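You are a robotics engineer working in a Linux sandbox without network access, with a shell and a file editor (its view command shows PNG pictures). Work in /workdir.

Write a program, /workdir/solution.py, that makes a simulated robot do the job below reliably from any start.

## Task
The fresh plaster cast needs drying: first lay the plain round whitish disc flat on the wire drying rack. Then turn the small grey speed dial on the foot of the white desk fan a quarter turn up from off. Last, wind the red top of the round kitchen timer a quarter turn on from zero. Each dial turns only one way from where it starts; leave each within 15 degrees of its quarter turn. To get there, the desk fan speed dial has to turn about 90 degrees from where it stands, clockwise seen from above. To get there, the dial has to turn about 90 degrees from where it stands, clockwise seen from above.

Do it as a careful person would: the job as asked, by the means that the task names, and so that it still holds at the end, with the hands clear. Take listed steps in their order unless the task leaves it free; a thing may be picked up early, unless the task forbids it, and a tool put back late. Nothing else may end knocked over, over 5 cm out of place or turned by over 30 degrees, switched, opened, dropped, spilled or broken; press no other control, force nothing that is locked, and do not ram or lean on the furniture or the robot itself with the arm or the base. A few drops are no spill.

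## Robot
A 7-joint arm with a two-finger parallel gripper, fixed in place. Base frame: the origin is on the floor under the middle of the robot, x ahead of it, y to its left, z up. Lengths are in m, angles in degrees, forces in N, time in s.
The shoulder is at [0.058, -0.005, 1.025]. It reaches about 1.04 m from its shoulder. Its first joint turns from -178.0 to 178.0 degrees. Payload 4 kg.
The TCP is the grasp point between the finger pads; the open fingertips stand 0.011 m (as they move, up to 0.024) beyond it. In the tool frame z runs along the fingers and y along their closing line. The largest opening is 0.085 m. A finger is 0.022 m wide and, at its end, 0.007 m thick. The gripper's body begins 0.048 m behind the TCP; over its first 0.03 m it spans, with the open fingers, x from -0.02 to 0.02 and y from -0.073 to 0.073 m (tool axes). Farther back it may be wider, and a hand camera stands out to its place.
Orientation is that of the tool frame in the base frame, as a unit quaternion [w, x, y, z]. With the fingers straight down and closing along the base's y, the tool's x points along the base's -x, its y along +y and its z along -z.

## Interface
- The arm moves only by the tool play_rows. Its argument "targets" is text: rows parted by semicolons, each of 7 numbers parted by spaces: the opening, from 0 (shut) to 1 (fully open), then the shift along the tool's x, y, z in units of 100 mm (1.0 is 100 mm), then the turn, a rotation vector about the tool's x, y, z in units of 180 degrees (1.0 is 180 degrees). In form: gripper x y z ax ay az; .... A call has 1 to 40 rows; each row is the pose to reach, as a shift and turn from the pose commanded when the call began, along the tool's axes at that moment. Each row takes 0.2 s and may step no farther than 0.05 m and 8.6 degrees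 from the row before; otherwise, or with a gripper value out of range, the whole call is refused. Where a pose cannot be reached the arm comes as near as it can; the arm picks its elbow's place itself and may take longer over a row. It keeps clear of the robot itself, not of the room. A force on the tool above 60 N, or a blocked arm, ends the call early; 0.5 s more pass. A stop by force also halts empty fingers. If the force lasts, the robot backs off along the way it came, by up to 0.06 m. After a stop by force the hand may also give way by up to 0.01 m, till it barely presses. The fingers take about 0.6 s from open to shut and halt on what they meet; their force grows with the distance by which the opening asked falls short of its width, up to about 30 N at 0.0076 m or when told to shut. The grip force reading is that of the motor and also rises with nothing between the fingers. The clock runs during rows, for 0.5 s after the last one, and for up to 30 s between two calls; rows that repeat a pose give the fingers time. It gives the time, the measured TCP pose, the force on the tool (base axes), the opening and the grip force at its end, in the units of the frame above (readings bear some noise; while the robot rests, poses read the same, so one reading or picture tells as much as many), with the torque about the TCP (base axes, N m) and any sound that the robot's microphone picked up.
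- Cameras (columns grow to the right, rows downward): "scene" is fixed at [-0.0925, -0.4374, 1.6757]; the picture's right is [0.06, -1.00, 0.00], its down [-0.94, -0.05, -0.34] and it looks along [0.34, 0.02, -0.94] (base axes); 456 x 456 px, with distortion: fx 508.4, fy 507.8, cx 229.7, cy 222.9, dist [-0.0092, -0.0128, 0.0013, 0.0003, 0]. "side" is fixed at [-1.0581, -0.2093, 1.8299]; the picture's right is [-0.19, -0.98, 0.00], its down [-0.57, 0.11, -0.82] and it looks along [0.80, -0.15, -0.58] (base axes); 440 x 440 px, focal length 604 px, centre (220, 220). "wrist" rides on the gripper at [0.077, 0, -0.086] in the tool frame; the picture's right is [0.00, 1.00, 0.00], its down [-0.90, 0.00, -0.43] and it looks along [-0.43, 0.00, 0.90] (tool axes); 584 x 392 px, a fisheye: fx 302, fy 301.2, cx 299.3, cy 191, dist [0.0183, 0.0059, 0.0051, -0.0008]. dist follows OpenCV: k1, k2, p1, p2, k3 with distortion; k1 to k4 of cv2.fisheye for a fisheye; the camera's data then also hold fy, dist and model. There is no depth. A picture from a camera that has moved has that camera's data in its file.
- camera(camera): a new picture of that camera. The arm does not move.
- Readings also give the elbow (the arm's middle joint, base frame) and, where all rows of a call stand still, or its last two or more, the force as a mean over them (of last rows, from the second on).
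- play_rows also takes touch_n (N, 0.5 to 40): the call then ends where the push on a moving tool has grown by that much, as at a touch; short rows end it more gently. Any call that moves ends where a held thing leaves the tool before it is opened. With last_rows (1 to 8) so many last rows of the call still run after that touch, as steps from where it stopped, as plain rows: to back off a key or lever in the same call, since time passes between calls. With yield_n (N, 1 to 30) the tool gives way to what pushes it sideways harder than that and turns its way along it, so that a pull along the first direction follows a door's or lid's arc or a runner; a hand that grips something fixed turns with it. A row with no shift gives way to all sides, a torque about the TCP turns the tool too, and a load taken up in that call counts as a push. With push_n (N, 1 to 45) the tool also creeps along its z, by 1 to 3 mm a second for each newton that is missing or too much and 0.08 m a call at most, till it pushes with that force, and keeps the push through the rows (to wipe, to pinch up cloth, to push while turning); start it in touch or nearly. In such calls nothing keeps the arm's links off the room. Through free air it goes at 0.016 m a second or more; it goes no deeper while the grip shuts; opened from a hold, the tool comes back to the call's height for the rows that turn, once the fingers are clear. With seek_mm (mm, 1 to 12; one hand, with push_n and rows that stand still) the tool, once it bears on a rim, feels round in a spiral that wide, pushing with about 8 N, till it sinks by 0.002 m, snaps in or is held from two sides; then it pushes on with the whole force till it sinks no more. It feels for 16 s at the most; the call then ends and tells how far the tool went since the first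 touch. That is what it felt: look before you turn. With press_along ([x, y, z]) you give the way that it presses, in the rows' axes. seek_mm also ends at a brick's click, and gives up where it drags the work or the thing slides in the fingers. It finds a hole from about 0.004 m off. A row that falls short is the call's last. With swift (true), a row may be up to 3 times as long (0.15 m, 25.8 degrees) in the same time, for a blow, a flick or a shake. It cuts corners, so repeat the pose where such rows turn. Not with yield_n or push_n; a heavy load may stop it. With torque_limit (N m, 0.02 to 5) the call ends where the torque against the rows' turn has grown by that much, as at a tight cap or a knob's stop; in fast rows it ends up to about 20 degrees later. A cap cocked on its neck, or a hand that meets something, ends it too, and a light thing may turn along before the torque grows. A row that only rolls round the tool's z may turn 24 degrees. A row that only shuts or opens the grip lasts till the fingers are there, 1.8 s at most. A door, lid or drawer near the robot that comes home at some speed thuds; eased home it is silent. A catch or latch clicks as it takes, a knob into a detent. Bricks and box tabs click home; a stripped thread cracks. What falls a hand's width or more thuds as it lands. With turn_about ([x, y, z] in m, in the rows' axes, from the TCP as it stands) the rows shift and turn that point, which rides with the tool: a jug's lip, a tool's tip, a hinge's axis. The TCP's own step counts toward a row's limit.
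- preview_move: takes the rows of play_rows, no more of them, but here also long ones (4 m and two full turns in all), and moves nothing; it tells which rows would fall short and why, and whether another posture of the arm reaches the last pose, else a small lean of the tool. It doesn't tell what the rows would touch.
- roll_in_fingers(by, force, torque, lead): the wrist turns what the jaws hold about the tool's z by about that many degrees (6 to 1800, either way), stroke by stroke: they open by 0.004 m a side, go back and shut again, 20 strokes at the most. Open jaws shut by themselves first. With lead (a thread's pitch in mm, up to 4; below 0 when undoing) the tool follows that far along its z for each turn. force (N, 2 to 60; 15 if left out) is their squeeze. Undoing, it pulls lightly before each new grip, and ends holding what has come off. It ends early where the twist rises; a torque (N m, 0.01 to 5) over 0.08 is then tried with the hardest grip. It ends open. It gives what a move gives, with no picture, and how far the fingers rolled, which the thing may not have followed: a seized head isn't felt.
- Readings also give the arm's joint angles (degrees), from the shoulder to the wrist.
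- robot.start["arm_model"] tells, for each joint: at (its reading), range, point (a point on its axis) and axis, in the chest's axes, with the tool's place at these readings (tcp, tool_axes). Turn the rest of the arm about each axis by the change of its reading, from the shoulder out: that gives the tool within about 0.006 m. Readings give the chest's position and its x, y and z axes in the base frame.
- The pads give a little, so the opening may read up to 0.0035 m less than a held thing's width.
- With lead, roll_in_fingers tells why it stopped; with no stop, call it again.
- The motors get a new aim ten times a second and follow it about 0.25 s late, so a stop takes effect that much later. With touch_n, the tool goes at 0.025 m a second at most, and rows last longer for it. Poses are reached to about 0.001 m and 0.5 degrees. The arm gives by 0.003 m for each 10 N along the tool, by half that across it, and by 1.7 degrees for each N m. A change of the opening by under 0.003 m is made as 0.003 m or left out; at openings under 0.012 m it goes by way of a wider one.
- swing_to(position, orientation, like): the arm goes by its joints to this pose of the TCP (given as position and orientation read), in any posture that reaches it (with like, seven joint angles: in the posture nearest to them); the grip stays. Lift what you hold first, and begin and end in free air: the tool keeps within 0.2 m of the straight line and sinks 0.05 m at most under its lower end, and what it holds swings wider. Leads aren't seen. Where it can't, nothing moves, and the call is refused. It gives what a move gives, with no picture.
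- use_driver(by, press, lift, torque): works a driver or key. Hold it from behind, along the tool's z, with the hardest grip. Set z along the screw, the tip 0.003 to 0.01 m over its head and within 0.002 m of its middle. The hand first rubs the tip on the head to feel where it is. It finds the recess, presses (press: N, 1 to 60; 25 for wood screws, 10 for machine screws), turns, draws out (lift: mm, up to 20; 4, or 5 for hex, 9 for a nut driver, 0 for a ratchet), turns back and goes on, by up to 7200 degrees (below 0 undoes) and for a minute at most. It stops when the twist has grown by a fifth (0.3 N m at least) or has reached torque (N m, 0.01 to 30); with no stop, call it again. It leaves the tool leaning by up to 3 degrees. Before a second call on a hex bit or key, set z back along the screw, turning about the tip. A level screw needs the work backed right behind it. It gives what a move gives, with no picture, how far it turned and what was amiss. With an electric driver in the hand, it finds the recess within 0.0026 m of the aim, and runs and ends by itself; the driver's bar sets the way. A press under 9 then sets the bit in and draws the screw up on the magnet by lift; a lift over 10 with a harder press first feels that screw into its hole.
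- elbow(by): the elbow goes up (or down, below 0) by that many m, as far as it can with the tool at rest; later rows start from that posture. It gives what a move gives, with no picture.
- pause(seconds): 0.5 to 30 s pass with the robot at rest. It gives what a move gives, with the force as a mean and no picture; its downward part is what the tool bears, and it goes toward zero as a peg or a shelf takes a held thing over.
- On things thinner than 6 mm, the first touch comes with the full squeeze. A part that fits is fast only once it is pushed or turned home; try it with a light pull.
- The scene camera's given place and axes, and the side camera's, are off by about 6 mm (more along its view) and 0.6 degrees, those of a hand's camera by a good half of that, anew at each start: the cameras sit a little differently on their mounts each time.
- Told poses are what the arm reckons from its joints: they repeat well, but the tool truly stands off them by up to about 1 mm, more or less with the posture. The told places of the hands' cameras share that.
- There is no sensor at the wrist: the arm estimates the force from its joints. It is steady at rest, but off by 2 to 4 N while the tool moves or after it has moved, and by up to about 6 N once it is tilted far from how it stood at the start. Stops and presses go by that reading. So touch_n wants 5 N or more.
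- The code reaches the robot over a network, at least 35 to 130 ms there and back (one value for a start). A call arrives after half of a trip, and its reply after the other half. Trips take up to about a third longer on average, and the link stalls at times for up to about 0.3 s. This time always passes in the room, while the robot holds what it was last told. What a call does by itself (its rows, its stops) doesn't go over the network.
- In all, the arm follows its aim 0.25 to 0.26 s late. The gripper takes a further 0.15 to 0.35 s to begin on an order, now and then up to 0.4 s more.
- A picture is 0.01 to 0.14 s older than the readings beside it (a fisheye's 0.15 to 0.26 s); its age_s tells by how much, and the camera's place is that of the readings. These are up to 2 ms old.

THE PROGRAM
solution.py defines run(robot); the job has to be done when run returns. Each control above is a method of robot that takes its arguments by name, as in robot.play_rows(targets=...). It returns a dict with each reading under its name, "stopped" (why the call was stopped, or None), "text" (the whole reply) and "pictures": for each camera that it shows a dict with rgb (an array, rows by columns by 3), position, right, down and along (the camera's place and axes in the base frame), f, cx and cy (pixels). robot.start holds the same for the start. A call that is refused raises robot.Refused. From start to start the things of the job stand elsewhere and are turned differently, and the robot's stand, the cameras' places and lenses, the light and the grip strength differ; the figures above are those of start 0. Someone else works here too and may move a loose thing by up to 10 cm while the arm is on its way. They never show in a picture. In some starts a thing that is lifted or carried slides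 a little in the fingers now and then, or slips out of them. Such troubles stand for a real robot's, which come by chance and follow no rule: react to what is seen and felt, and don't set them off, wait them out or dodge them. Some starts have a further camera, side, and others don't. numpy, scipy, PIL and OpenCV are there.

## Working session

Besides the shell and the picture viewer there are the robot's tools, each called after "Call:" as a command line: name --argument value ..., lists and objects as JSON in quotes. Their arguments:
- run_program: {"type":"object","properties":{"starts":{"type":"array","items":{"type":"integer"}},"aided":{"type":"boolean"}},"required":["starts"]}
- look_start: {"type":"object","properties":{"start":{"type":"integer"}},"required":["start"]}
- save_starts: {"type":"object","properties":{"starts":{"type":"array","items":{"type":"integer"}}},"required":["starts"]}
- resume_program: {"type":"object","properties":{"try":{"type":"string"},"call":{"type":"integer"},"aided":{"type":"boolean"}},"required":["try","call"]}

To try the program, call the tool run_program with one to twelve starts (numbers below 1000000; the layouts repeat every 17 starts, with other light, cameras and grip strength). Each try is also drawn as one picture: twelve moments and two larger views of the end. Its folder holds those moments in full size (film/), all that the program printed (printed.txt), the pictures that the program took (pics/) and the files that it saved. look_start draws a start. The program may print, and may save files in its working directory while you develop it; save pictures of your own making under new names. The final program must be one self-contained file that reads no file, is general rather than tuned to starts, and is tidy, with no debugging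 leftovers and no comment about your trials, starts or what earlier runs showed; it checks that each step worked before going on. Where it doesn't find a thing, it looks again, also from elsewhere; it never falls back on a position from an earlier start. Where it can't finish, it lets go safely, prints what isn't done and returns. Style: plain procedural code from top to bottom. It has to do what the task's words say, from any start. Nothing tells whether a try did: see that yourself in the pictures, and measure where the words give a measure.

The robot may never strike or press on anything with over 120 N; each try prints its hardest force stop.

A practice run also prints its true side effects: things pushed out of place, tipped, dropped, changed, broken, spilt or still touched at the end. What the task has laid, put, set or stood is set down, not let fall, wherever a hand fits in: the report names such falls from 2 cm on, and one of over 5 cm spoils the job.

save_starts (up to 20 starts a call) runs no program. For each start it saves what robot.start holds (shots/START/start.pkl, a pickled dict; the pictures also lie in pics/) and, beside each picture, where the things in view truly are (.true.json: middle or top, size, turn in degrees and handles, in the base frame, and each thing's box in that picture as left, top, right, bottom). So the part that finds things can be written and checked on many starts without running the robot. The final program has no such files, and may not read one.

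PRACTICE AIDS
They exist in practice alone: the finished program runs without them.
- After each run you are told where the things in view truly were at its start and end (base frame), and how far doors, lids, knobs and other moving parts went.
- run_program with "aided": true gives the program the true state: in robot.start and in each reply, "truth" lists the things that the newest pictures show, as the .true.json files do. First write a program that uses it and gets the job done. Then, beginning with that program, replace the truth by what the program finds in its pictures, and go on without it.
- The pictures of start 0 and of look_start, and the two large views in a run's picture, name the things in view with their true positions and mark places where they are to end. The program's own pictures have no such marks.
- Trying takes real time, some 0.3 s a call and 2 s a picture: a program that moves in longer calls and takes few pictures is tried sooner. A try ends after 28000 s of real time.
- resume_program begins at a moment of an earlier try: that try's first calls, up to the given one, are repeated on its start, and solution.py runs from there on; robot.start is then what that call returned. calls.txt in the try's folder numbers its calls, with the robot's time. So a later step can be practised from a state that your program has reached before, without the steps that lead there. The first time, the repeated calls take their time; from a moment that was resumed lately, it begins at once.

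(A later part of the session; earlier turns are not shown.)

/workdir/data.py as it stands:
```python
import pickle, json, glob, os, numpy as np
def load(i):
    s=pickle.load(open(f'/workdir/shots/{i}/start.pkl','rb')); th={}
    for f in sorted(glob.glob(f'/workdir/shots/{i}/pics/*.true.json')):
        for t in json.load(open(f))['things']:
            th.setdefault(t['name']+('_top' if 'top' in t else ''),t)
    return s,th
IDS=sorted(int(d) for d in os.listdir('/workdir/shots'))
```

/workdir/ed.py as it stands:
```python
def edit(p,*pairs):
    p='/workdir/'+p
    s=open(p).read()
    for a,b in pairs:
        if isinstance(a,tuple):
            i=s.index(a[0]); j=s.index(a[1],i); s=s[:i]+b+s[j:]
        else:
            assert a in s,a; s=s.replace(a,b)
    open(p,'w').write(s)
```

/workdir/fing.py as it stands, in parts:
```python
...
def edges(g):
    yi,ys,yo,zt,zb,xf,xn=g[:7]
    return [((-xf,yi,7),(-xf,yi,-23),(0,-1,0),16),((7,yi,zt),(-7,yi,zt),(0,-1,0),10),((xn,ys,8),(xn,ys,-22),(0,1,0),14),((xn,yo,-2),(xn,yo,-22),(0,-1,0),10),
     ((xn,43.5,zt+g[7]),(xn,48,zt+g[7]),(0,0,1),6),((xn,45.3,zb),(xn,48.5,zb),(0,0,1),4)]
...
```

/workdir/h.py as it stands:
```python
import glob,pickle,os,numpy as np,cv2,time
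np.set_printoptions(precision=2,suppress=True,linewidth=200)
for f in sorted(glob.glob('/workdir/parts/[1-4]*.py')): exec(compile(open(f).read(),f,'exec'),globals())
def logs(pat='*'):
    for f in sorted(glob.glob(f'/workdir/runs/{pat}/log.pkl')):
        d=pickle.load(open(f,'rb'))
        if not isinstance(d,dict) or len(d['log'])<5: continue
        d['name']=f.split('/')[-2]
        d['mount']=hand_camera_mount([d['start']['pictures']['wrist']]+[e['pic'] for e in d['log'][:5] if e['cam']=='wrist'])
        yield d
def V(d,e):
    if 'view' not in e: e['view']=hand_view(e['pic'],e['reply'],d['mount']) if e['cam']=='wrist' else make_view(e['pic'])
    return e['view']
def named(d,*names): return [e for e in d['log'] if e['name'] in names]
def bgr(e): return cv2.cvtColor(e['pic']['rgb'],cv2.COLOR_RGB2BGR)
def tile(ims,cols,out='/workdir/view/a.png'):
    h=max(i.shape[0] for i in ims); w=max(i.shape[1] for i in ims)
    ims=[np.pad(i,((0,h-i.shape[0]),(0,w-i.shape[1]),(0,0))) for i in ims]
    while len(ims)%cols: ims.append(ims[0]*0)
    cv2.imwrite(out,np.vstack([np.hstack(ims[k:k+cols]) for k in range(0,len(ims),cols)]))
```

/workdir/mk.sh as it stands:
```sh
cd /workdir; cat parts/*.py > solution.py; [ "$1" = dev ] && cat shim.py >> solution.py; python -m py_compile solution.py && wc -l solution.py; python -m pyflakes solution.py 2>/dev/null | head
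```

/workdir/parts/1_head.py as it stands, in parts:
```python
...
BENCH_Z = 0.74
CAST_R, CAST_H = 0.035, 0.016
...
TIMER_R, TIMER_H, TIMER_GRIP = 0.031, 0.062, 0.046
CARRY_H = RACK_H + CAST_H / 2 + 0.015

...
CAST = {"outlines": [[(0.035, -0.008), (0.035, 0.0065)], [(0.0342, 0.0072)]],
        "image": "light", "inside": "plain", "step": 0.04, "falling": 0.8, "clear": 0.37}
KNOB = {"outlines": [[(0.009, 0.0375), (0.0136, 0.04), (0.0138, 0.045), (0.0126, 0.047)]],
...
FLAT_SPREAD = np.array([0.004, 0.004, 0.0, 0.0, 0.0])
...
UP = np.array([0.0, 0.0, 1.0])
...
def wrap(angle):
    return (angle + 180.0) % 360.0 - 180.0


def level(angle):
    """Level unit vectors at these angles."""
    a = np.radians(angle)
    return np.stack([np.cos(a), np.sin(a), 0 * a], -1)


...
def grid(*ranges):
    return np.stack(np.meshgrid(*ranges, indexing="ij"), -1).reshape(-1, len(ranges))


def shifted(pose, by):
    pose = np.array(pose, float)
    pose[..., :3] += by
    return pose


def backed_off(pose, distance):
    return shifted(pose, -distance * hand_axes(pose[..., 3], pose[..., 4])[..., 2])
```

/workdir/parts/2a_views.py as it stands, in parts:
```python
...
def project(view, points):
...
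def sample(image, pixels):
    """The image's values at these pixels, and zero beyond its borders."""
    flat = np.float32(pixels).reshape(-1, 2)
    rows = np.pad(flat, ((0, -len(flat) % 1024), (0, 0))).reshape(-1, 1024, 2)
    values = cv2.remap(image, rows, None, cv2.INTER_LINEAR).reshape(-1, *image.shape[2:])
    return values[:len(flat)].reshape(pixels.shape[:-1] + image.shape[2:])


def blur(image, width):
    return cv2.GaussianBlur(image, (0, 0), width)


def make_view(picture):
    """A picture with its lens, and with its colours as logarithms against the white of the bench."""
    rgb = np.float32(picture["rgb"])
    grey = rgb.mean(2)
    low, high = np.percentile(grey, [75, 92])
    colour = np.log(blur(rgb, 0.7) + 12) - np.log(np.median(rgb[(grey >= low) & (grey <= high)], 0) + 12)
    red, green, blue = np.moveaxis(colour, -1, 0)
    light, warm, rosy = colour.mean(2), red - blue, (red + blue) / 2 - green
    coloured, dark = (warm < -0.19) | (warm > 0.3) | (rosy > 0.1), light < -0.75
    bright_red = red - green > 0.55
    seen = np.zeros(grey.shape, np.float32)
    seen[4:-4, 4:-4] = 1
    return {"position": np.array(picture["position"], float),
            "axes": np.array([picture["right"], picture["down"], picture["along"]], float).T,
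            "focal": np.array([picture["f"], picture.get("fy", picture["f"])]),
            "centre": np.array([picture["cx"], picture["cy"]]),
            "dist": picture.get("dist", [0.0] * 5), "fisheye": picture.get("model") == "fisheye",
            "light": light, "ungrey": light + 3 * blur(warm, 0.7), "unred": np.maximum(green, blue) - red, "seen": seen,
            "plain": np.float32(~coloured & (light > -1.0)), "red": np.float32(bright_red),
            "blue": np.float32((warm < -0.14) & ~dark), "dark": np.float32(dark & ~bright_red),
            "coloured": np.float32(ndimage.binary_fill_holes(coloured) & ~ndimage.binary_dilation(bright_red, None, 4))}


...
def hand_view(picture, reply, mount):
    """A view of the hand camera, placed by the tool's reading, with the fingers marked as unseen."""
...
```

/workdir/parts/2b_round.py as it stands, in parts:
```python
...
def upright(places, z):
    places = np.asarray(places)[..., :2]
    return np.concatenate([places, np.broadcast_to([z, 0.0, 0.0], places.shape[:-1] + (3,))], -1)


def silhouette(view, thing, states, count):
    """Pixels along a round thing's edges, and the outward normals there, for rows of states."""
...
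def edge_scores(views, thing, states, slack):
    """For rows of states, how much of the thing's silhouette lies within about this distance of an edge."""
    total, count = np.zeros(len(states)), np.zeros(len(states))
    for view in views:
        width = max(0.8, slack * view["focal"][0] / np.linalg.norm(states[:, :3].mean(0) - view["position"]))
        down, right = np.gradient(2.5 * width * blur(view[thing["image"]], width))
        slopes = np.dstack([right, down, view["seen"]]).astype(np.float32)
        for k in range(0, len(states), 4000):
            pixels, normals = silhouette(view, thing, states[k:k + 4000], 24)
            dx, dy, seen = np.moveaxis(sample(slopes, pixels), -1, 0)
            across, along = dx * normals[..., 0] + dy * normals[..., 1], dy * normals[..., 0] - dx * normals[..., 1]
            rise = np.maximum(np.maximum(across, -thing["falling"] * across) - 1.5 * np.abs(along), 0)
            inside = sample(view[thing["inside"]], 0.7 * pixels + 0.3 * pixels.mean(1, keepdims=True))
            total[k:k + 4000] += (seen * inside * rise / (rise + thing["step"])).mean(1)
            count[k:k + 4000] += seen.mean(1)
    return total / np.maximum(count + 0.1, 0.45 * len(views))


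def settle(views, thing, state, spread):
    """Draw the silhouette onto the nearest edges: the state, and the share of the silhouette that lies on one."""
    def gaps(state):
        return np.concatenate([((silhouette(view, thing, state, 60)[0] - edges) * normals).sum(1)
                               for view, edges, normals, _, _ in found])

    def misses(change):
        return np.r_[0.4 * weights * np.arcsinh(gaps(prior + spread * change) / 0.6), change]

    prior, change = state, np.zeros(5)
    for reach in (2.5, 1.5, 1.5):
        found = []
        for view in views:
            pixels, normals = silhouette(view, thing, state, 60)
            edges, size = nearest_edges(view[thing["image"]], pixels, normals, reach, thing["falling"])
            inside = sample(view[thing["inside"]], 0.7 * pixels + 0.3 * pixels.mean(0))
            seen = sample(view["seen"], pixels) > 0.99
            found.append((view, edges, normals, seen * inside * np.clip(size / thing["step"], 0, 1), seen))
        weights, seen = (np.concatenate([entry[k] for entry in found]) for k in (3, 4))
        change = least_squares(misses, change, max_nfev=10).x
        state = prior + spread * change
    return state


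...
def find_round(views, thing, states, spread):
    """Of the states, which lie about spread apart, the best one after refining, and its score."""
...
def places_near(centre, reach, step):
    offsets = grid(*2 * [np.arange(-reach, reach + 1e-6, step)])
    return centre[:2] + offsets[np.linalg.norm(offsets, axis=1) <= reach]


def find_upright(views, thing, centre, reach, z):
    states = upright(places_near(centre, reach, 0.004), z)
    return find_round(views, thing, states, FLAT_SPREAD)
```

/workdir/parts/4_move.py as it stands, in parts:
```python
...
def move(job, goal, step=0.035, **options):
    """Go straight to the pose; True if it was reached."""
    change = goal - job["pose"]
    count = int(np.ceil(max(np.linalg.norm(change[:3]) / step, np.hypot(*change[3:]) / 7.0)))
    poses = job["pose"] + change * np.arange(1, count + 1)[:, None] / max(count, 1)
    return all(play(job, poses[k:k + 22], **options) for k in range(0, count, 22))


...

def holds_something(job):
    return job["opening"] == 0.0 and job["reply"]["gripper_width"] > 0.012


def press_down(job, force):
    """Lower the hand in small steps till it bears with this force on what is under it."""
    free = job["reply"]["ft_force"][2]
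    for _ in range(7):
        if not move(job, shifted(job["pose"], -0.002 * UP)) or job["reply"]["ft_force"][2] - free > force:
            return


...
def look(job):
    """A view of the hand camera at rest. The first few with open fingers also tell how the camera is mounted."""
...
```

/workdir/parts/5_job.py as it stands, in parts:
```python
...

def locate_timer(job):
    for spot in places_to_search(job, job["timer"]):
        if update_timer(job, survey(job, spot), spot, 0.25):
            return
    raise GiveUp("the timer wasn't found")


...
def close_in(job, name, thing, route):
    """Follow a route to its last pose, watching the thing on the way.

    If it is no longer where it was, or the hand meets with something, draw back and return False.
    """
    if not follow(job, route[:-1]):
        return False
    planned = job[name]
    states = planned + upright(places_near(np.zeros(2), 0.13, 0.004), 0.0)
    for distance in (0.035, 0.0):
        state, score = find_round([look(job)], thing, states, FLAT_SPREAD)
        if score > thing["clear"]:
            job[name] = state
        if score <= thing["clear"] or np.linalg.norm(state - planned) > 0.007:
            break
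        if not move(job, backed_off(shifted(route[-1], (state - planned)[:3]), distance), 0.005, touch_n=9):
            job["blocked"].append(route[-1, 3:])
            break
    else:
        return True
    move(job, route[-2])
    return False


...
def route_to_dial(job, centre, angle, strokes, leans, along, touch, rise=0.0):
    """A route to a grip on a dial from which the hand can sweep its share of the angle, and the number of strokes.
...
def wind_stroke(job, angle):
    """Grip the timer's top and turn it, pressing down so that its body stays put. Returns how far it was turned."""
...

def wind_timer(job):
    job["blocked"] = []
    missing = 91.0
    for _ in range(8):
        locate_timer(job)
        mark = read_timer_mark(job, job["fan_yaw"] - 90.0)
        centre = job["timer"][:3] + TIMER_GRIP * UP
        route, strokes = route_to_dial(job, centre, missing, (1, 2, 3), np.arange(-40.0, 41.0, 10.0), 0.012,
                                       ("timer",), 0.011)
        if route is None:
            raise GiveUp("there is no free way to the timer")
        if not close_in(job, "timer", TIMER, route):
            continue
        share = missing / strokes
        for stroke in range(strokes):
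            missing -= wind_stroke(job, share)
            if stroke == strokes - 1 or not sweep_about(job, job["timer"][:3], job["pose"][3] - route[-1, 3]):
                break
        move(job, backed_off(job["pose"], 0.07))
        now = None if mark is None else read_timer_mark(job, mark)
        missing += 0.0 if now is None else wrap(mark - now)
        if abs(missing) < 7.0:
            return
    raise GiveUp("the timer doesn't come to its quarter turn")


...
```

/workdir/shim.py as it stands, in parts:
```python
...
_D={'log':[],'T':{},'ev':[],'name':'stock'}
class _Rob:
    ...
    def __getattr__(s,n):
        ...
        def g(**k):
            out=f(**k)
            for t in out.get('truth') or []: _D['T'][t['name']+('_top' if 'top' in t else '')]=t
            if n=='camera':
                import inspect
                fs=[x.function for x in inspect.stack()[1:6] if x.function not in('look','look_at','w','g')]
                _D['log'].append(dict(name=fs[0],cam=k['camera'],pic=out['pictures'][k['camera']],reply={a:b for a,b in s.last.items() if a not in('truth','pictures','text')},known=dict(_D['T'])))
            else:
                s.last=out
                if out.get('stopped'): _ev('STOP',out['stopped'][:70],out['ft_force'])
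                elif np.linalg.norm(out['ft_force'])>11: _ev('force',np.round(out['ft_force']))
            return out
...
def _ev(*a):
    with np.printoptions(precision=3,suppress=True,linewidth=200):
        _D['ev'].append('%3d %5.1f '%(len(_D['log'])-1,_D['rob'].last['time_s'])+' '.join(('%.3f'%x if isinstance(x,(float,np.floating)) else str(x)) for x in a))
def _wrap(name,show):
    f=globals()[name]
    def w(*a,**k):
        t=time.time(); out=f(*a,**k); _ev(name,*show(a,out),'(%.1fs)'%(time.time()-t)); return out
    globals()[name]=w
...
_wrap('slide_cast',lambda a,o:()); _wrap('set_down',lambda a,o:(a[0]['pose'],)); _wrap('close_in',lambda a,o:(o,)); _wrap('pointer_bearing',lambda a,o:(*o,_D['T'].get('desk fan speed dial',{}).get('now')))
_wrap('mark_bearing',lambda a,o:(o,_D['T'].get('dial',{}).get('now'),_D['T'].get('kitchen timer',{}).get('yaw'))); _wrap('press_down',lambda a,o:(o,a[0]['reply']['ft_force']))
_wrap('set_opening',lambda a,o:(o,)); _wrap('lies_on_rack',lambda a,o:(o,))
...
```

View /workdir/view/a.png

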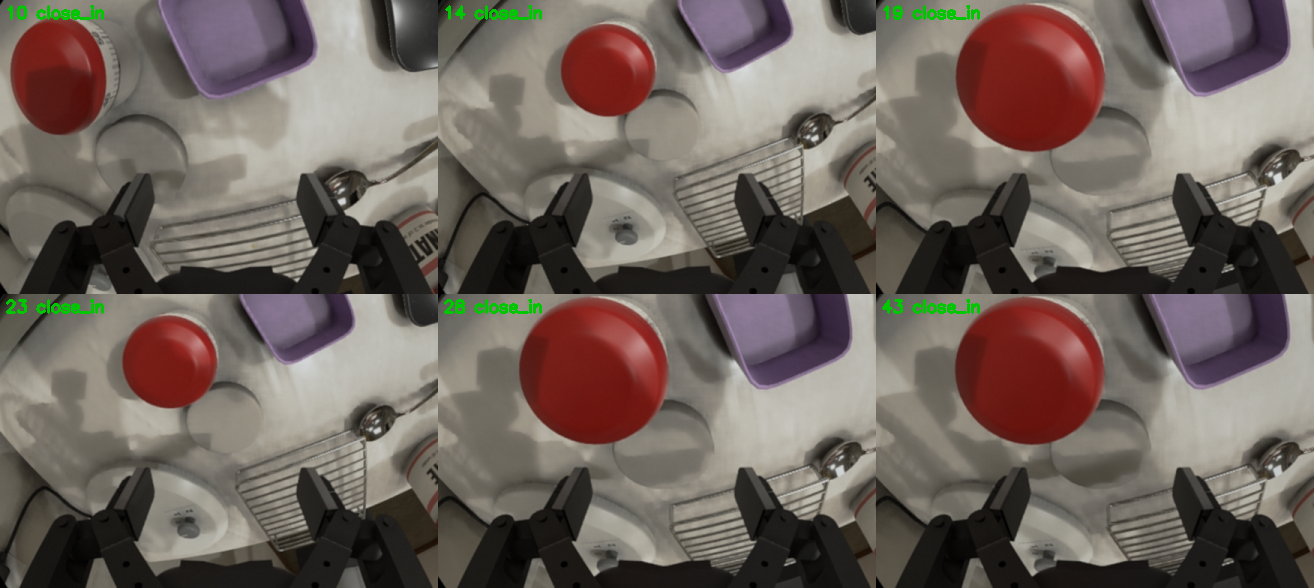

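```bash
cd /workdir && cat > t_smooth.py <<'E'
# candidates (true + false) of the cast for all logged views, kept for trying scores
from h import *
import sys
out=[]
for k,d in enumerate(logs('01[1-6]_*')):
    if k%2!=int(sys.argv[1]): continue
    L=d['log']; groups=[]; i=0
    while i<len(L):
        if L[i]['name']=='survey' and i+2<len(L) and L[i+2]['name']=='survey': groups.append([i,i+1,i+2]); i+=3
        elif L[i]['name']=='close_in': groups.append([i]); i+=1
        else: i+=1
    for g in groups[1:]:
        t=L[g[-1]]['known'].get('fresh round cast')
        if not t or L[g[-1]]['reply']['gripper_width']<0.08: continue
        c=np.array(t['centre']); views=[V(d,L[i]) for i in g]
        if min(sample(v['seen'],project(v,c[None]))[0] for v in views)<0.5 or max(np.linalg.norm(v['position']-c) for v in views)>0.4: continue
        if len(g)==1 and np.linalg.norm(np.array(L[g[0]]['reply']['position'])-c)>0.105: continue
        tilt,way=np.vstack([[0.,0.],grid(np.radians([12,24,36,48]),np.arange(0.,360.,30.))]).T
        height=np.where(tilt>0,CAST_R*np.sin(tilt)+CAST_H/2*np.cos(tilt),0.028)
        propped=np.c_[np.zeros((len(tilt),2)),BENCH_Z+height,np.sin(tilt)[:,None]*level(way)[:,:2]]
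        SP=np.array([.004,.004,.004,.12,.12])
        if t.get('tilt',0)>3: true=find_round(views,CAST,(upright(places_near(c,0.005,0.005),0.)[:,None]+propped).reshape(-1,5),SP)
        else: true=find_upright(views,CAST,c,0.0041,c[2])
        false=[]
        far=lambda p:p[np.linalg.norm(p-c[:2],axis=1)>0.03]
        if len(g)==3:
            for z in (0.748,0.779): false.append(find_round(views,CAST,upright(far(places_near(c,0.25,0.004)),z),FLAT_SPREAD))
            false.append(find_round(views,CAST,(upright(far(places_near(c,0.11,0.007)),0.)[:,None]+propped).reshape(-1,5),SP))
        else:
            for lo,hi in((0.03,0.07),(0.07,0.1),(0.1,0.13)):
                p=places_near(np.zeros(2),hi,0.004); p=p[np.linalg.norm(p,axis=1)>lo]
                false.append(find_round(views,CAST,true[0]+upright(p,0.),FLAT_SPREAD))
        false=[f for f in false if np.linalg.norm(f[0][:2]-c[:2])>0.015]
        out.append(dict(run=d['name'],g=g,t=t,true=true,false=false,mount=d['mount'],es=[{k:L[i][k] for k in('pic','reply')} for i in g]))
pickle.dump(out,open(f'/tmp/cand{sys.argv[1]}.pkl','wb'))
E
export OMP_NUM_THREADS=1 OPENBLAS_NUM_THREADS=1; (python t_smooth.py 0 & python t_smooth.py 1; wait); ls -la /tmp/cand*
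```

```text
-rw-r--r-- 1 agent agent 81203491 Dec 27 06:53 /tmp/cand0.pkl
-rw-r--r-- 1 agent agent 98411840 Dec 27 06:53 /tmp/cand1.pkl
```

```bash
cd /workdir && cat > t_smooth2.py <<'E'
from h import *
D=pickle.load(open('/tmp/cand0.pkl','rb'))+pickle.load(open('/tmp/cand1.pkl','rb'))
for x in D: x['views']=[hand_view(e['pic'],e['reply'],x['mount']) for e in x['es']]
def lines(light,k):
    K=cv2.getStructuringElement(cv2.MORPH_ELLIPSE,(k,k))
    return cv2.morphologyEx(light,cv2.MORPH_CLOSE,K)-cv2.morphologyEx(light,cv2.MORPH_OPEN,K)
def scores(views,thing,states,slack,frac):
    total, count = np.zeros(len(states)), np.zeros(len(states))
    for view in views:
        width = max(0.8, slack * view["focal"][0] / np.linalg.norm(states[:, :3].mean(0) - view["position"]))
        down, right = np.gradient(2.5 * width * blur(view[thing["image"]], width))
        slopes = np.dstack([right, down, view["seen"]]).astype(np.float32)
        pixels, normals = silhouette(view, thing, states, 24)
        dx, dy, seen = np.moveaxis(sample(slopes, pixels), -1, 0)
        across, along = dx * normals[..., 0] + dy * normals[..., 1], dy * normals[..., 0] - dx * normals[..., 1]
        rise = np.maximum(np.maximum(across, -thing["falling"] * across) - 1.5 * np.abs(along), 0)
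        inside = sample(view[thing["inside"]], frac * pixels + (1-frac) * pixels.mean(1, keepdims=True))
        total += (seen * inside * rise / (rise + thing["step"])).mean(1)
        count += seen.mean(1)
    return total / np.maximum(count + 0.1, 0.45 * len(views))
def test(name,f,frac):
    R=[]
    for x in D:
        for v in x['views']: v['smooth']=np.float32(f(v))
        th=dict(CAST,inside='smooth')
        s=[scores(x['views'],th,st[None],0.001,frac)[0] for st,_ in [x['true']]+x['false']]
        R.append((len(x['g']),x['true'][0][2]>0.77,s[0],max(s[1:]+[0])))
    R=np.array(R); o=name
    for lab,m in(('bench3',(R[:,0]==3)&(R[:,1]==0)),('rack3',(R[:,0]==3)&(R[:,1]==1)),('one',R[:,0]==1)):
        o+=' | %s n%d true %s false %s marg %.2f'%(lab,m.sum(),np.percentile(R[m,2],[0,10]).round(2),np.percentile(R[m,3],[90,100]).round(2),(R[m,2]-R[m,3]).min())
    print(o); return R
if __name__=='__main__':
  test('base',lambda v:v['plain'],0.7)
  for k,b,t,frac in [(7,3,.06,.7),(7,3,.06,.5),(7,3,.1,.5),(9,3,.1,.5),(9,3,.1,.6),(5,3,.05,.5),(7,2,.08,.5),(11,4,.12,.5)]:
    test(str((k,b,t,frac)),lambda v:v['plain']*np.exp(-(blur(lines(v['light'],k),b)/t)**2),frac)
E
python t_smooth2.py
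```

```text
base | bench3 n36 true [0.49 0.51] false [0.54 0.6 ] marg -0.07 | rack3 n26 true [0.35 0.4 ] false [0.5  0.53] marg -0.11 | one n75 true [0.38 0.45] false [0.46 0.49] marg -0.03
(7, 3, 0.06, 0.7) | bench3 n36 true [0.46 0.47] false [0.3  0.45] marg 0.07 | rack3 n26 true [0.34 0.39] false [0.35 0.4 ] marg 0.01 | one n75 true [0.37 0.44] false [0.35 0.47] marg 0.06
(7, 3, 0.06, 0.5) | bench3 n36 true [0.49 0.5 ] false [0.35 0.45] marg 0.10 | rack3 n26 true [0.34 0.4 ] false [0.37 0.42] marg -0.01 | one n75 true [0.37 0.44] false [0.36 0.47] marg 0.04
(7, 3, 0.1, 0.5) | bench3 n36 true [0.49 0.51] false [0.4  0.52] marg 0.04 | rack3 n26 true [0.35 0.4 ] false [0.38 0.46] marg -0.05 | one n75 true [0.38 0.45] false [0.36 0.48] marg 0.04
(9, 3, 0.1, 0.5) | bench3 n36 true [0.49 0.51] false [0.36 0.48] marg 0.08 | rack3 n26 true [0.35 0.4 ] false [0.37 0.4 ] marg 0.01 | one n75 true [0.38 0.45] false [0.36 0.48] marg 0.04
(9, 3, 0.1, 0.6) | bench3 n36 true [0.48 0.5 ] false [0.35 0.48] marg 0.07 | rack3 n26 true [0.35 0.4 ] false [0.36 0.41] marg 0.00 | one n75 true [0.38 0.45] false [0.35 0.48] marg 0.06
(5, 3, 0.05, 0.5) | bench3 n36 true [0.49 0.5 ] false [0.4  0.53] marg 0.03 | rack3 n26 true [0.35 0.4 ] false [0.38 0.44] marg -0.03 | one n75 true [0.37 0.45] false [0.36 0.48] marg 0.04
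(7, 2, 0.08, 0.5) | bench3 n36 true [0.49 0.51] false [0.37 0.53] marg 0.04 | rack3 n26 true [0.35 0.4 ] false [0.38 0.45] marg -0.04 | one n75 true [0.38 0.45] false [0.36 0.48] marg 0.04
(11, 4, 0.12, 0.5) | bench3 n36 true [0.49 0.5 ] false [0.36 0.47] marg 0.07 | rack3 n26 true [0.35 0.4 ] false [0.33 0.37] marg 0.03 | one n75 true [0.38 0.45] false [0.34 0.47] marg 0.04
```

```bash
cd /workdir && cat > t_smooth3.py <<'E'
from t_smooth2 import *
for k,b,t,frac in [(11,4,.06,.5),(11,4,.06,.6),(11,4,.04,.5),(13,5,.06,.5),(15,5,.08,.5),(15,5,.06,.5),(9,5,.04,.5),(11,6,.05,.5),(11,6,.05,.4),(7,5,.03,.5),(7,5,.02,.4)]:
    test(str((k,b,t,frac)),lambda v:v['plain']*np.exp(-(blur(lines(v['light'],k),b)/t)**2),frac)
k,b,t,frac=11,4,.06,.5
R=test('',lambda v:v['plain']*np.exp(-(blur(lines(v['light'],k),b)/t)**2),frac)
ims=[]
for i in np.argsort(R[:,2]-R[:,3])[:4].tolist()+np.argsort(-R[:,3])[:2].tolist():
    x=D[i]; th=dict(CAST,inside='smooth')
    f=max(x['false'],key=lambda f:scores(x['views'],th,f[0][None],0.001,frac)[0])
    print(x['run'],x['g'],R[i],x['true'][0],f[0])
    v=x['views'][-1]; im=cv2.cvtColor(x['es'][-1]['pic']['rgb'],cv2.COLOR_RGB2BGR).copy()
    for st,c in((x['true'][0],(0,255,0)),(f[0],(0,0,255))):
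        for p in silhouette(v,CAST,st,24)[0]: cv2.circle(im,tuple(np.int32(p)),1,c,-1)
    ims.append(cv2.resize(im,None,fx=.75,fy=.75,interpolation=cv2.INTER_AREA))
tile(ims,3)
E
python t_smooth3.py
```

```text
(11, 4, 0.06, 0.5) | bench3 n36 true [0.44 0.47] false [0.28 0.4 ] marg 0.10 | rack3 n26 true [0.33 0.39] false [0.27 0.33] marg 0.06 | one n75 true [0.35 0.43] false [0.33 0.46] marg 0.04
(11, 4, 0.06, 0.6) | bench3 n36 true [0.41 0.43] false [0.24 0.32] marg 0.17 | rack3 n26 true [0.33 0.38] false [0.25 0.32] marg 0.07 | one n75 true [0.35 0.42] false [0.33 0.46] marg -0.03
(11, 4, 0.04, 0.5) | bench3 n36 true [0.37 0.43] false [0.25 0.37] marg 0.09 | rack3 n26 true [0.31 0.35] false [0.23 0.27] marg 0.10 | one n75 true [0.32 0.41] false [0.32 0.44] marg 0.01
(13, 5, 0.06, 0.5) | bench3 n36 true [0.41 0.43] false [0.25 0.34] marg 0.14 | rack3 n26 true [0.32 0.37] false [0.19 0.26] marg 0.18 | one n75 true [0.32 0.42] false [0.33 0.46] marg -0.05
(15, 5, 0.08, 0.5) | bench3 n36 true [0.42 0.44] false [0.25 0.34] marg 0.15 | rack3 n26 true [0.33 0.38] false [0.18 0.24] marg 0.17 | one n75 true [0.31 0.43] false [0.32 0.46] marg -0.07
(15, 5, 0.06, 0.5) | bench3 n36 true [0.37 0.4 ] false [0.23 0.3 ] marg 0.15 | rack3 n26 true [0.31 0.35] false [0.16 0.21] marg 0.18 | one n75 true [0.27 0.41] false [0.28 0.45] marg -0.08
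(9, 5, 0.04, 0.5) | bench3 n36 true [0.38 0.44] false [0.26 0.37] marg 0.10 | rack3 n26 true [0.32 0.37] false [0.23 0.3 ] marg 0.08 | one n75 true [0.34 0.43] false [0.33 0.45] marg 0.06
(11, 6, 0.05, 0.5) | bench3 n36 true [0.37 0.41] false [0.24 0.31] marg 0.17 | rack3 n26 true [0.32 0.37] false [0.19 0.26] marg 0.17 | one n75 true [0.34 0.42] false [0.32 0.45] marg -0.01
(11, 6, 0.05, 0.4) | bench3 n36 true [0.4  0.45] false [0.27 0.38] marg 0.10 | rack3 n26 true [0.32 0.38] false [0.2  0.27] marg 0.17 | one n75 true [0.34 0.42] false [0.33 0.45] marg 0.04
(7, 5, 0.03, 0.5) | bench3 n36 true [0.38 0.45] false [0.28 0.37] marg 0.10 | rack3 n26 true [0.32 0.37] false [0.25 0.32] marg 0.06 | one n75 true [0.33 0.42] false [0.33 0.45] marg 0.05
(7, 5, 0.02, 0.4) | bench3 n36 true [0.29 0.39] false [0.28 0.37] marg 0.05 | rack3 n26 true [0.28 0.33] false [0.23 0.27] marg 0.08 | one n75 true [0.27 0.37] false [0.3  0.42] marg 0.01
 | bench3 n36 true [0.44 0.47] false [0.28 0.4 ] marg 0.10 | rack3 n26 true [0.33 0.39] false [0.27 0.33] marg 0.06 | one n75 true [0.35 0.43] false [0.33 0.46] marg 0.04
013_start9 [8] [1.   0.   0.42 0.38] [ 0.2  -0.76  0.75  0.    0.  ] [ 0.29 -0.71  0.75  0.    0.  ]
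015_start12 [15] [1.   1.   0.35 0.31] [ 0.06 -0.59  0.77  0.13 -0.62] [-0.   -0.53  0.77  0.13 -0.62]
013_start6 [11, 12, 13] [3.   1.   0.39 0.33] [ 0.36 -0.29  0.78  0.    0.  ] [ 0.47 -0.28  0.77  0.57  0.56]
013_start6 [8] [1.   0.   0.51 0.42] [ 0.68 -0.37  0.75  0.    0.  ] [ 0.64 -0.3   0.75  0.    0.  ]
014_start13 [10] [1.   0.   0.55 0.46] [ 0.34 -0.67  0.75  0.    0.  ] [ 0.24 -0.6   0.75  0.    0.  ]
014_start6 [10] [1.   0.   0.54 0.43] [ 0.59 -0.38  0.75  0.    0.  ] [ 0.57 -0.36  0.75  0.    0.  ]
```

View /workdir/view/a.png

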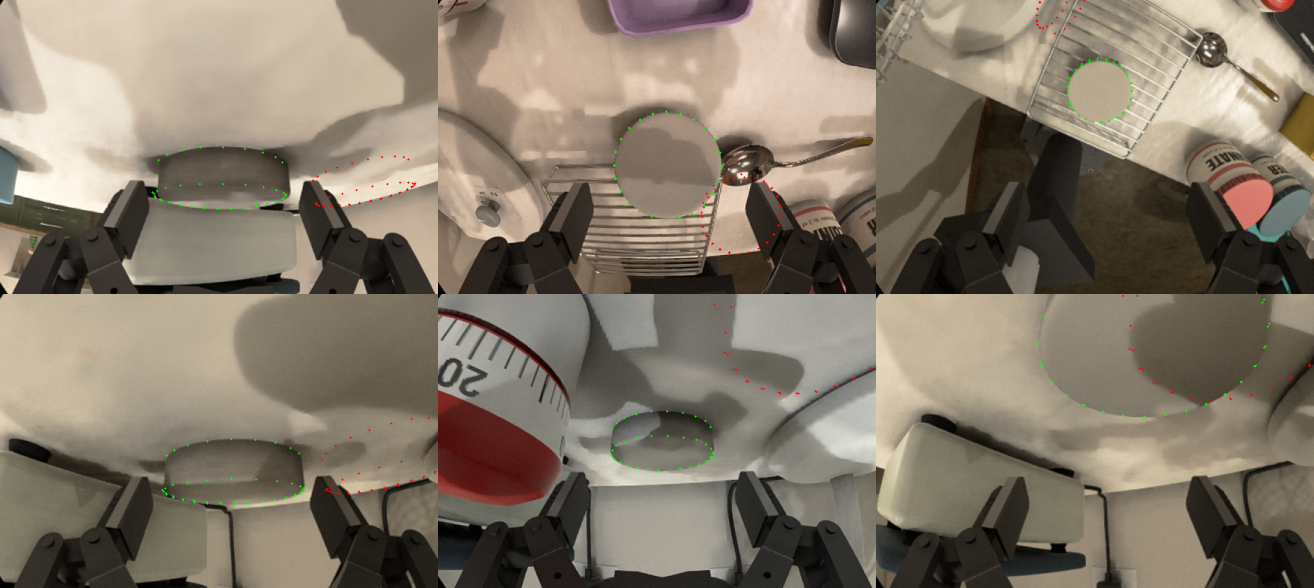

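```bash
cd /workdir && cat > t_smooth3.py <<'E'
from t_smooth2 import *
def f(v,k,b,t):
    r=blur(lines(v['light'],k),b); r=np.maximum(r-np.percentile(r,20),0)
    return v['plain']*np.exp(-(r/t)**2)
print(np.percentile([np.percentile(blur(lines(v['light'],11),6),20) for x in D for v in x['views']],[0,50,100])*100)
for k,b,t,frac in [(11,6,.06,.6),(11,6,.05,.6),(11,6,.04,.6),(11,5,.05,.6),(11,5,.04,.55),(11,6,.04,.5),(11,6,.05,.55)]:
    test(str((k,b,t,frac)),lambda v:f(v,k,b,t),frac)
E
python t_smooth3.py
```

```text
[0.28 1.15 3.14]
(11, 6, 0.06, 0.6) | bench3 n36 true [0.39 0.43] false [0.25 0.39] marg 0.04 | rack3 n26 true [0.35 0.39] false [0.24 0.34] marg 0.09 | one n75 true [0.34 0.44] false [0.34 0.48] marg -0.04
(11, 6, 0.05, 0.6) | bench3 n36 true [0.36 0.41] false [0.23 0.33] marg 0.08 | rack3 n26 true [0.34 0.39] false [0.22 0.33] marg 0.11 | one n75 true [0.31 0.44] false [0.33 0.48] marg -0.06
(11, 6, 0.04, 0.6) | bench3 n36 true [0.34 0.38] false [0.2  0.25] marg 0.13 | rack3 n26 true [0.34 0.39] false [0.2  0.31] marg 0.15 | one n75 true [0.27 0.44] false [0.32 0.48] marg -0.08
(11, 5, 0.05, 0.6) | bench3 n36 true [0.39 0.43] false [0.24 0.3 ] marg 0.13 | rack3 n26 true [0.35 0.4 ] false [0.25 0.34] marg 0.08 | one n75 true [0.33 0.44] false [0.34 0.48] marg -0.05
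(11, 5, 0.04, 0.55) | bench3 n36 true [0.41 0.45] false [0.24 0.33] marg 0.19 | rack3 n26 true [0.35 0.4 ] false [0.24 0.33] marg 0.10 | one n75 true [0.32 0.44] false [0.34 0.48] marg -0.04
(11, 6, 0.04, 0.5) | bench3 n36 true [0.41 0.45] false [0.24 0.34] marg 0.18 | rack3 n26 true [0.35 0.4 ] false [0.22 0.33] marg 0.14 | one n75 true [0.34 0.44] false [0.34 0.48] marg -0.03
(11, 6, 0.05, 0.55) | bench3 n36 true [0.4  0.44] false [0.26 0.33] marg 0.11 | rack3 n26 true [0.35 0.4 ] false [0.23 0.34] marg 0.11 | one n75 true [0.34 0.44] false [0.34 0.48] marg -0.03
```

```bash
cd /workdir && python - <<'E'
from ed import edit
edit('parts/1_head.py',('"image": "light", "inside": "plain", "step": 0.04, "falling": 0.8, "clear": 0.37}','"image": "light", "inside": "smooth", "step": 0.04, "falling": 0.8, "clear": 0.31}'),
('CARRY_H =','TIMER_RATE = 0.1\nCARRY_H ='))
edit('parts/2a_views.py',('''    bright_red = red - green > 0.55
''','''    plain, bright_red = ~coloured & (light > -1.0), red - green > 0.55
    disc = cv2.getStructuringElement(cv2.MORPH_ELLIPSE, (11, 11))
    lines = blur(cv2.morphologyEx(light, cv2.MORPH_CLOSE, disc) - cv2.morphologyEx(light, cv2.MORPH_OPEN, disc), 6.0)
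    lines = np.maximum(lines - np.percentile(lines, 20), 0)
'''),
('''            "light": light, "ungrey": light + 3 * blur(warm, 0.7), "unred": np.maximum(green, blue) - red, "seen": seen,
            "plain": np.float32(~coloured & (light > -1.0)), "red": np.float32(bright_red),
''','''            "light": light, "ungrey": light + 3 * blur(warm, 0.7), "unred": np.maximum(green, blue) - red,
            "seen": seen, "plain": np.float32(plain), "smooth": np.float32(plain * np.exp(-(lines / 0.04) ** 2)),
            "red": np.float32(bright_red),
'''))
edit('parts/2b_round.py',('0.7 * pixels + 0.3 * pixels.mean(1, keepdims=True)','(pixels + pixels.mean(1, keepdims=True)) / 2'),
('''    """Draw the silhouette onto the nearest edges: the state, and the share of the silhouette that lies on one."""''','''    """The state, changed by about its spread at most, whose silhouette lies on the nearest edges."""'''),
('for view, edges, normals, _, _ in found])','for view, edges, normals, _ in found])'),
('0.7 * pixels + 0.3 * pixels.mean(0))','(pixels + pixels.mean(0)) / 2)'),
('np.clip(size / thing["step"], 0, 1), seen))','np.clip(size / thing["step"], 0, 1)))'),
('weights, seen = (np.concatenate([entry[k] for entry in found]) for k in (3, 4))','weights = np.concatenate([entry[3] for entry in found])'))
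edit('parts/4_move.py',(('def press_down(','def holds_something('),'XXX') if False else ('''    """Lower the hand in small steps till it bears with this force on what is under it."""
    free = job["reply"]["ft_force"][2]
    for _ in range(7):
        if not move(job, shifted(job["pose"], -0.002 * UP)) or job["reply"]["ft_force"][2] - free > force:
            return
''','''    """Lower the hand in small steps, giving way to the sides, till it bears with this force on what is under it."""
    free = np.array(job["reply"]["ft_force"])
    for _ in range(8):
        x, y, z = job["reply"]["ft_force"] - free
        if z > force or not move(job, shifted(job["pose"], [0.00015 * x, 0.00015 * y, -0.002])):
            return
'''))
edit('parts/5_job.py',(('''    planned = job[name]
''','''        if not move(job, backed_off(shifted(route[-1]'''),'''    planned, views = job[name], []
    near, around = (planned + upright(places_near(np.zeros(2), reach, 0.004), 0.0) for reach in (0.008, 0.13))
    for distance in (0.035, 0.0):
        views.append(look(job))
        (state, score), (_, best) = (find_round(views[-1:], thing, states, FLAT_SPREAD) for states in (near, around))
        if score < max(thing["clear"], best - 0.1) or np.linalg.norm(state - planned) > 0.007:
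            break
        job[name] = state = settle(views, thing, state, FLAT_SPREAD)
'''),
(('''    missing = 91.0
    for _ in range(8):''','''        locate_timer(job)'''),'''    wound, began = 0.0, None
    for _ in range(8):
'''),
('''        route, strokes = route_to_dial(job, centre, missing, (1, 2, 3), np.arange(-40.0, 41.0, 10.0), 0.012,
                                       ("timer",), 0.011)''','''        missing = 94.0 - timer_reading(job, wound, began)
        route, strokes = route_to_dial(job, centre, missing, (1, 2, 3), np.arange(-40.0, 41.0, 10.0), 0.012,
                                       ("timer",), 0.011)'''),
('''        share = missing / strokes
        for stroke in range(strokes):
            missing -= wind_stroke(job, share)
''','''        began = began or job["reply"]["time_s"]
        for stroke in range(strokes):
            wound += wind_stroke(job, missing / strokes)
'''),
('''        missing += 0.0 if now is None else wrap(mark - now)
        if abs(missing) < 7.0:
''','''        wound -= 0.0 if now is None else wrap(mark - now)
        if abs(timer_reading(job, wound, began) - 90.0) < 7.0:
'''),
('''def wind_timer(job):''','''def timer_reading(job, wound, began):
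    """Where the timer stands, as it has been running down since the winding began."""
    return 0.0 if began is None else wound - TIMER_RATE * (job["reply"]["time_s"] - began)


def wind_timer(job):'''))
edit('shim.py',("_wrap('press_down',lambda a,o:(o,a[0]['reply']['ft_force']))","_wrap('press_down',lambda a,o:(a[0]['reply']['ft_force'],a[0]['pose'],a[0]['reply']['position'])); _wrap('timer_reading',lambda a,o:(o,))"))
E
sh mk.sh dev; sed -n '/^def close_in/,/^# ----/p;/^def wind_timer/,/^# ----/p' parts/5_job.py; cat t_fan.py; grep -n "" runs/016_start19/calls.txt | sed -n '100,125p' | tr '\n' ';'
```

```text
1203 solution.py
def close_in(job, name, thing, route):
    """Follow a route to its last pose, watching the thing on the way.

    If it is no longer where it was, or the hand meets with something, draw back and return False.
    """
    if not follow(job, route[:-1]):
        return False
    planned, views = job[name], []
    near, around = (planned + upright(places_near(np.zeros(2), reach, 0.004), 0.0) for reach in (0.008, 0.13))
    for distance in (0.035, 0.0):
        views.append(look(job))
        (state, score), (_, best) = (find_round(views[-1:], thing, states, FLAT_SPREAD) for states in (near, around))
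        if score < max(thing["clear"], best - 0.1) or np.linalg.norm(state - planned) > 0.007:
            break
        job[name] = state = settle(views, thing, state, FLAT_SPREAD)
        if not move(job, backed_off(shifted(route[-1], (state - planned)[:3]), distance), 0.005, touch_n=9):
            job["blocked"].append(route[-1, 3:])
            break
    else:
        return True
    move(job, route[-2])
    return False


# ---------------------------------------------------------------- the cast
def wind_timer(job):
    job["blocked"] = []
    wound, began = 0.0, None
    for _ in range(8):
        locate_timer(job)
        mark = read_timer_mark(job, job["fan_yaw"] - 90.0)
        centre = job["timer"][:3] + TIMER_GRIP * UP
        missing = 94.0 - timer_reading(job, wound, began)
        route, strokes = route_to_dial(job, centre, missing, (1, 2, 3), np.arange(-40.0, 41.0, 10.0), 0.012,
                                       ("timer",), 0.011)
        if route is None:
            raise GiveUp("there is no free way to the timer")
        if not close_in(job, "timer", TIMER, route):
            continue
        began = began or job["reply"]["time_s"]
        for stroke in range(strokes):
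            wound += wind_stroke(job, missing / strokes)
            if stroke == strokes - 1 or not sweep_about(job, job["timer"][:3], job["pose"][3] - route[-1, 3]):
                break
        move(job, backed_off(job["pose"], 0.07))
        now = None if mark is None else read_timer_mark(job, mark)
        wound -= 0.0 if now is None else wrap(mark - now)
        if abs(timer_reading(job, wound, began) - 90.0) < 7.0:
            return
    raise GiveUp("the timer doesn't come to its quarter turn")


# ---------------------------------------------------------------- the job
from h import *
from data import load,IDS
t0=time.time(); bad=[]; good=[]
for i in IDS:
    s,k=load(i); v=make_view(s['pictures']['scene']); p,y,q=spot_fan(v)
    if 'desk fan speed dial' not in k: 
        k2=load(i%17)[1]; k2=k2 if 'desk fan speed dial' in k2 else load(i%17+17)[1]; k=dict(k2,**k)
    e=(p-k['desk fan speed dial']['centre'])[:2]*1000; ey=wrap(y-k['drying rack_top']['yaw'])
    if np.linalg.norm(e)>35 or abs(ey)>15:
        bad.append(q); print(i,e,ey,'%.2f'%q)
        im=cv2.cvtColor(s['pictures']['scene']['rgb'],cv2.COLOR_RGB2BGR); cv2.circle(im,tuple(np.int32(project(v,p+.044*UP))),10,(0,0,255),1); cv2.circle(im,tuple(np.int32(project(v,np.array(k['desk fan speed dial']['centre'])))),10,(0,255,0),1); cv2.putText(im,str(i),(5,20),0,.7,(0,255,0),2); cv2.imwrite(f'view/bad{len(bad):02d}.png',im)
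    else: good.append((q,np.linalg.norm(e),abs(ey)))
print(len(good),np.percentile(good,[0,5,25,50,95,100],axis=0).T,time.time()-t0)
100:100 169.7 s play_rows;101:101 170.7 s pause;102:102 170.8 s camera;103:103 179.0 s play_rows;104:104 180.0 s pause;105:105 180.1 s camera;106:106 182.3 s play_rows;107:107 183.3 s pause;108:108 183.6 s camera;109:109 185.8 s play_rows;110:110 187.6 s play_rows;111:111 188.4 s play_rows;112:112 189.1 s play_rows;113:113 189.9 s play_rows;114:114 190.6 s play_rows;115:115 191.3 s play_rows;116:116 192.1 s play_rows;117:117 196.9 s play_rows;118:118 197.7 s play_rows;119:119 199.2 s play_rows;120:120 200.0 s play_rows;121:121 201.1 s play_rows;122:122 203.4 s play_rows;123:123 204.5 s pause;124:124 204.5 s camera;125:125 207.0 s play_rows;
```

```bash
cd /workdir && cat > shim_slide.py <<'E'
_rc=route_to_cast
def route_to_cast(job):
    _D['n']=_D.get('n',0)+1
    return None if _D['n']==1 else _rc(job)
E
python - <<'E'
from ed import edit
edit('shim.py',("                if out.get('stopped'):","                if out.get('sound') or 'sound' in out['text'] or 'heard' in out['text']: _ev('SOUND',out.get('sound'),out['text'][-150:].replace('\\n','|'))\n                if out.get('stopped'):"))
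E
sh mk.sh dev; cat shim_slide.py >> solution.py; python t_fan.py
```

```text
1204 solution.py
9 [5.1  5.03] -18.0 1.12
99 [[ 0.95  1.05  1.12  1.18  1.26  1.3 ]
 [ 0.48  1.56  5.28  9.45 19.26 25.43]
 [ 0.    0.    0.    0.    3.   12.  ]] 34.45077157020569
```

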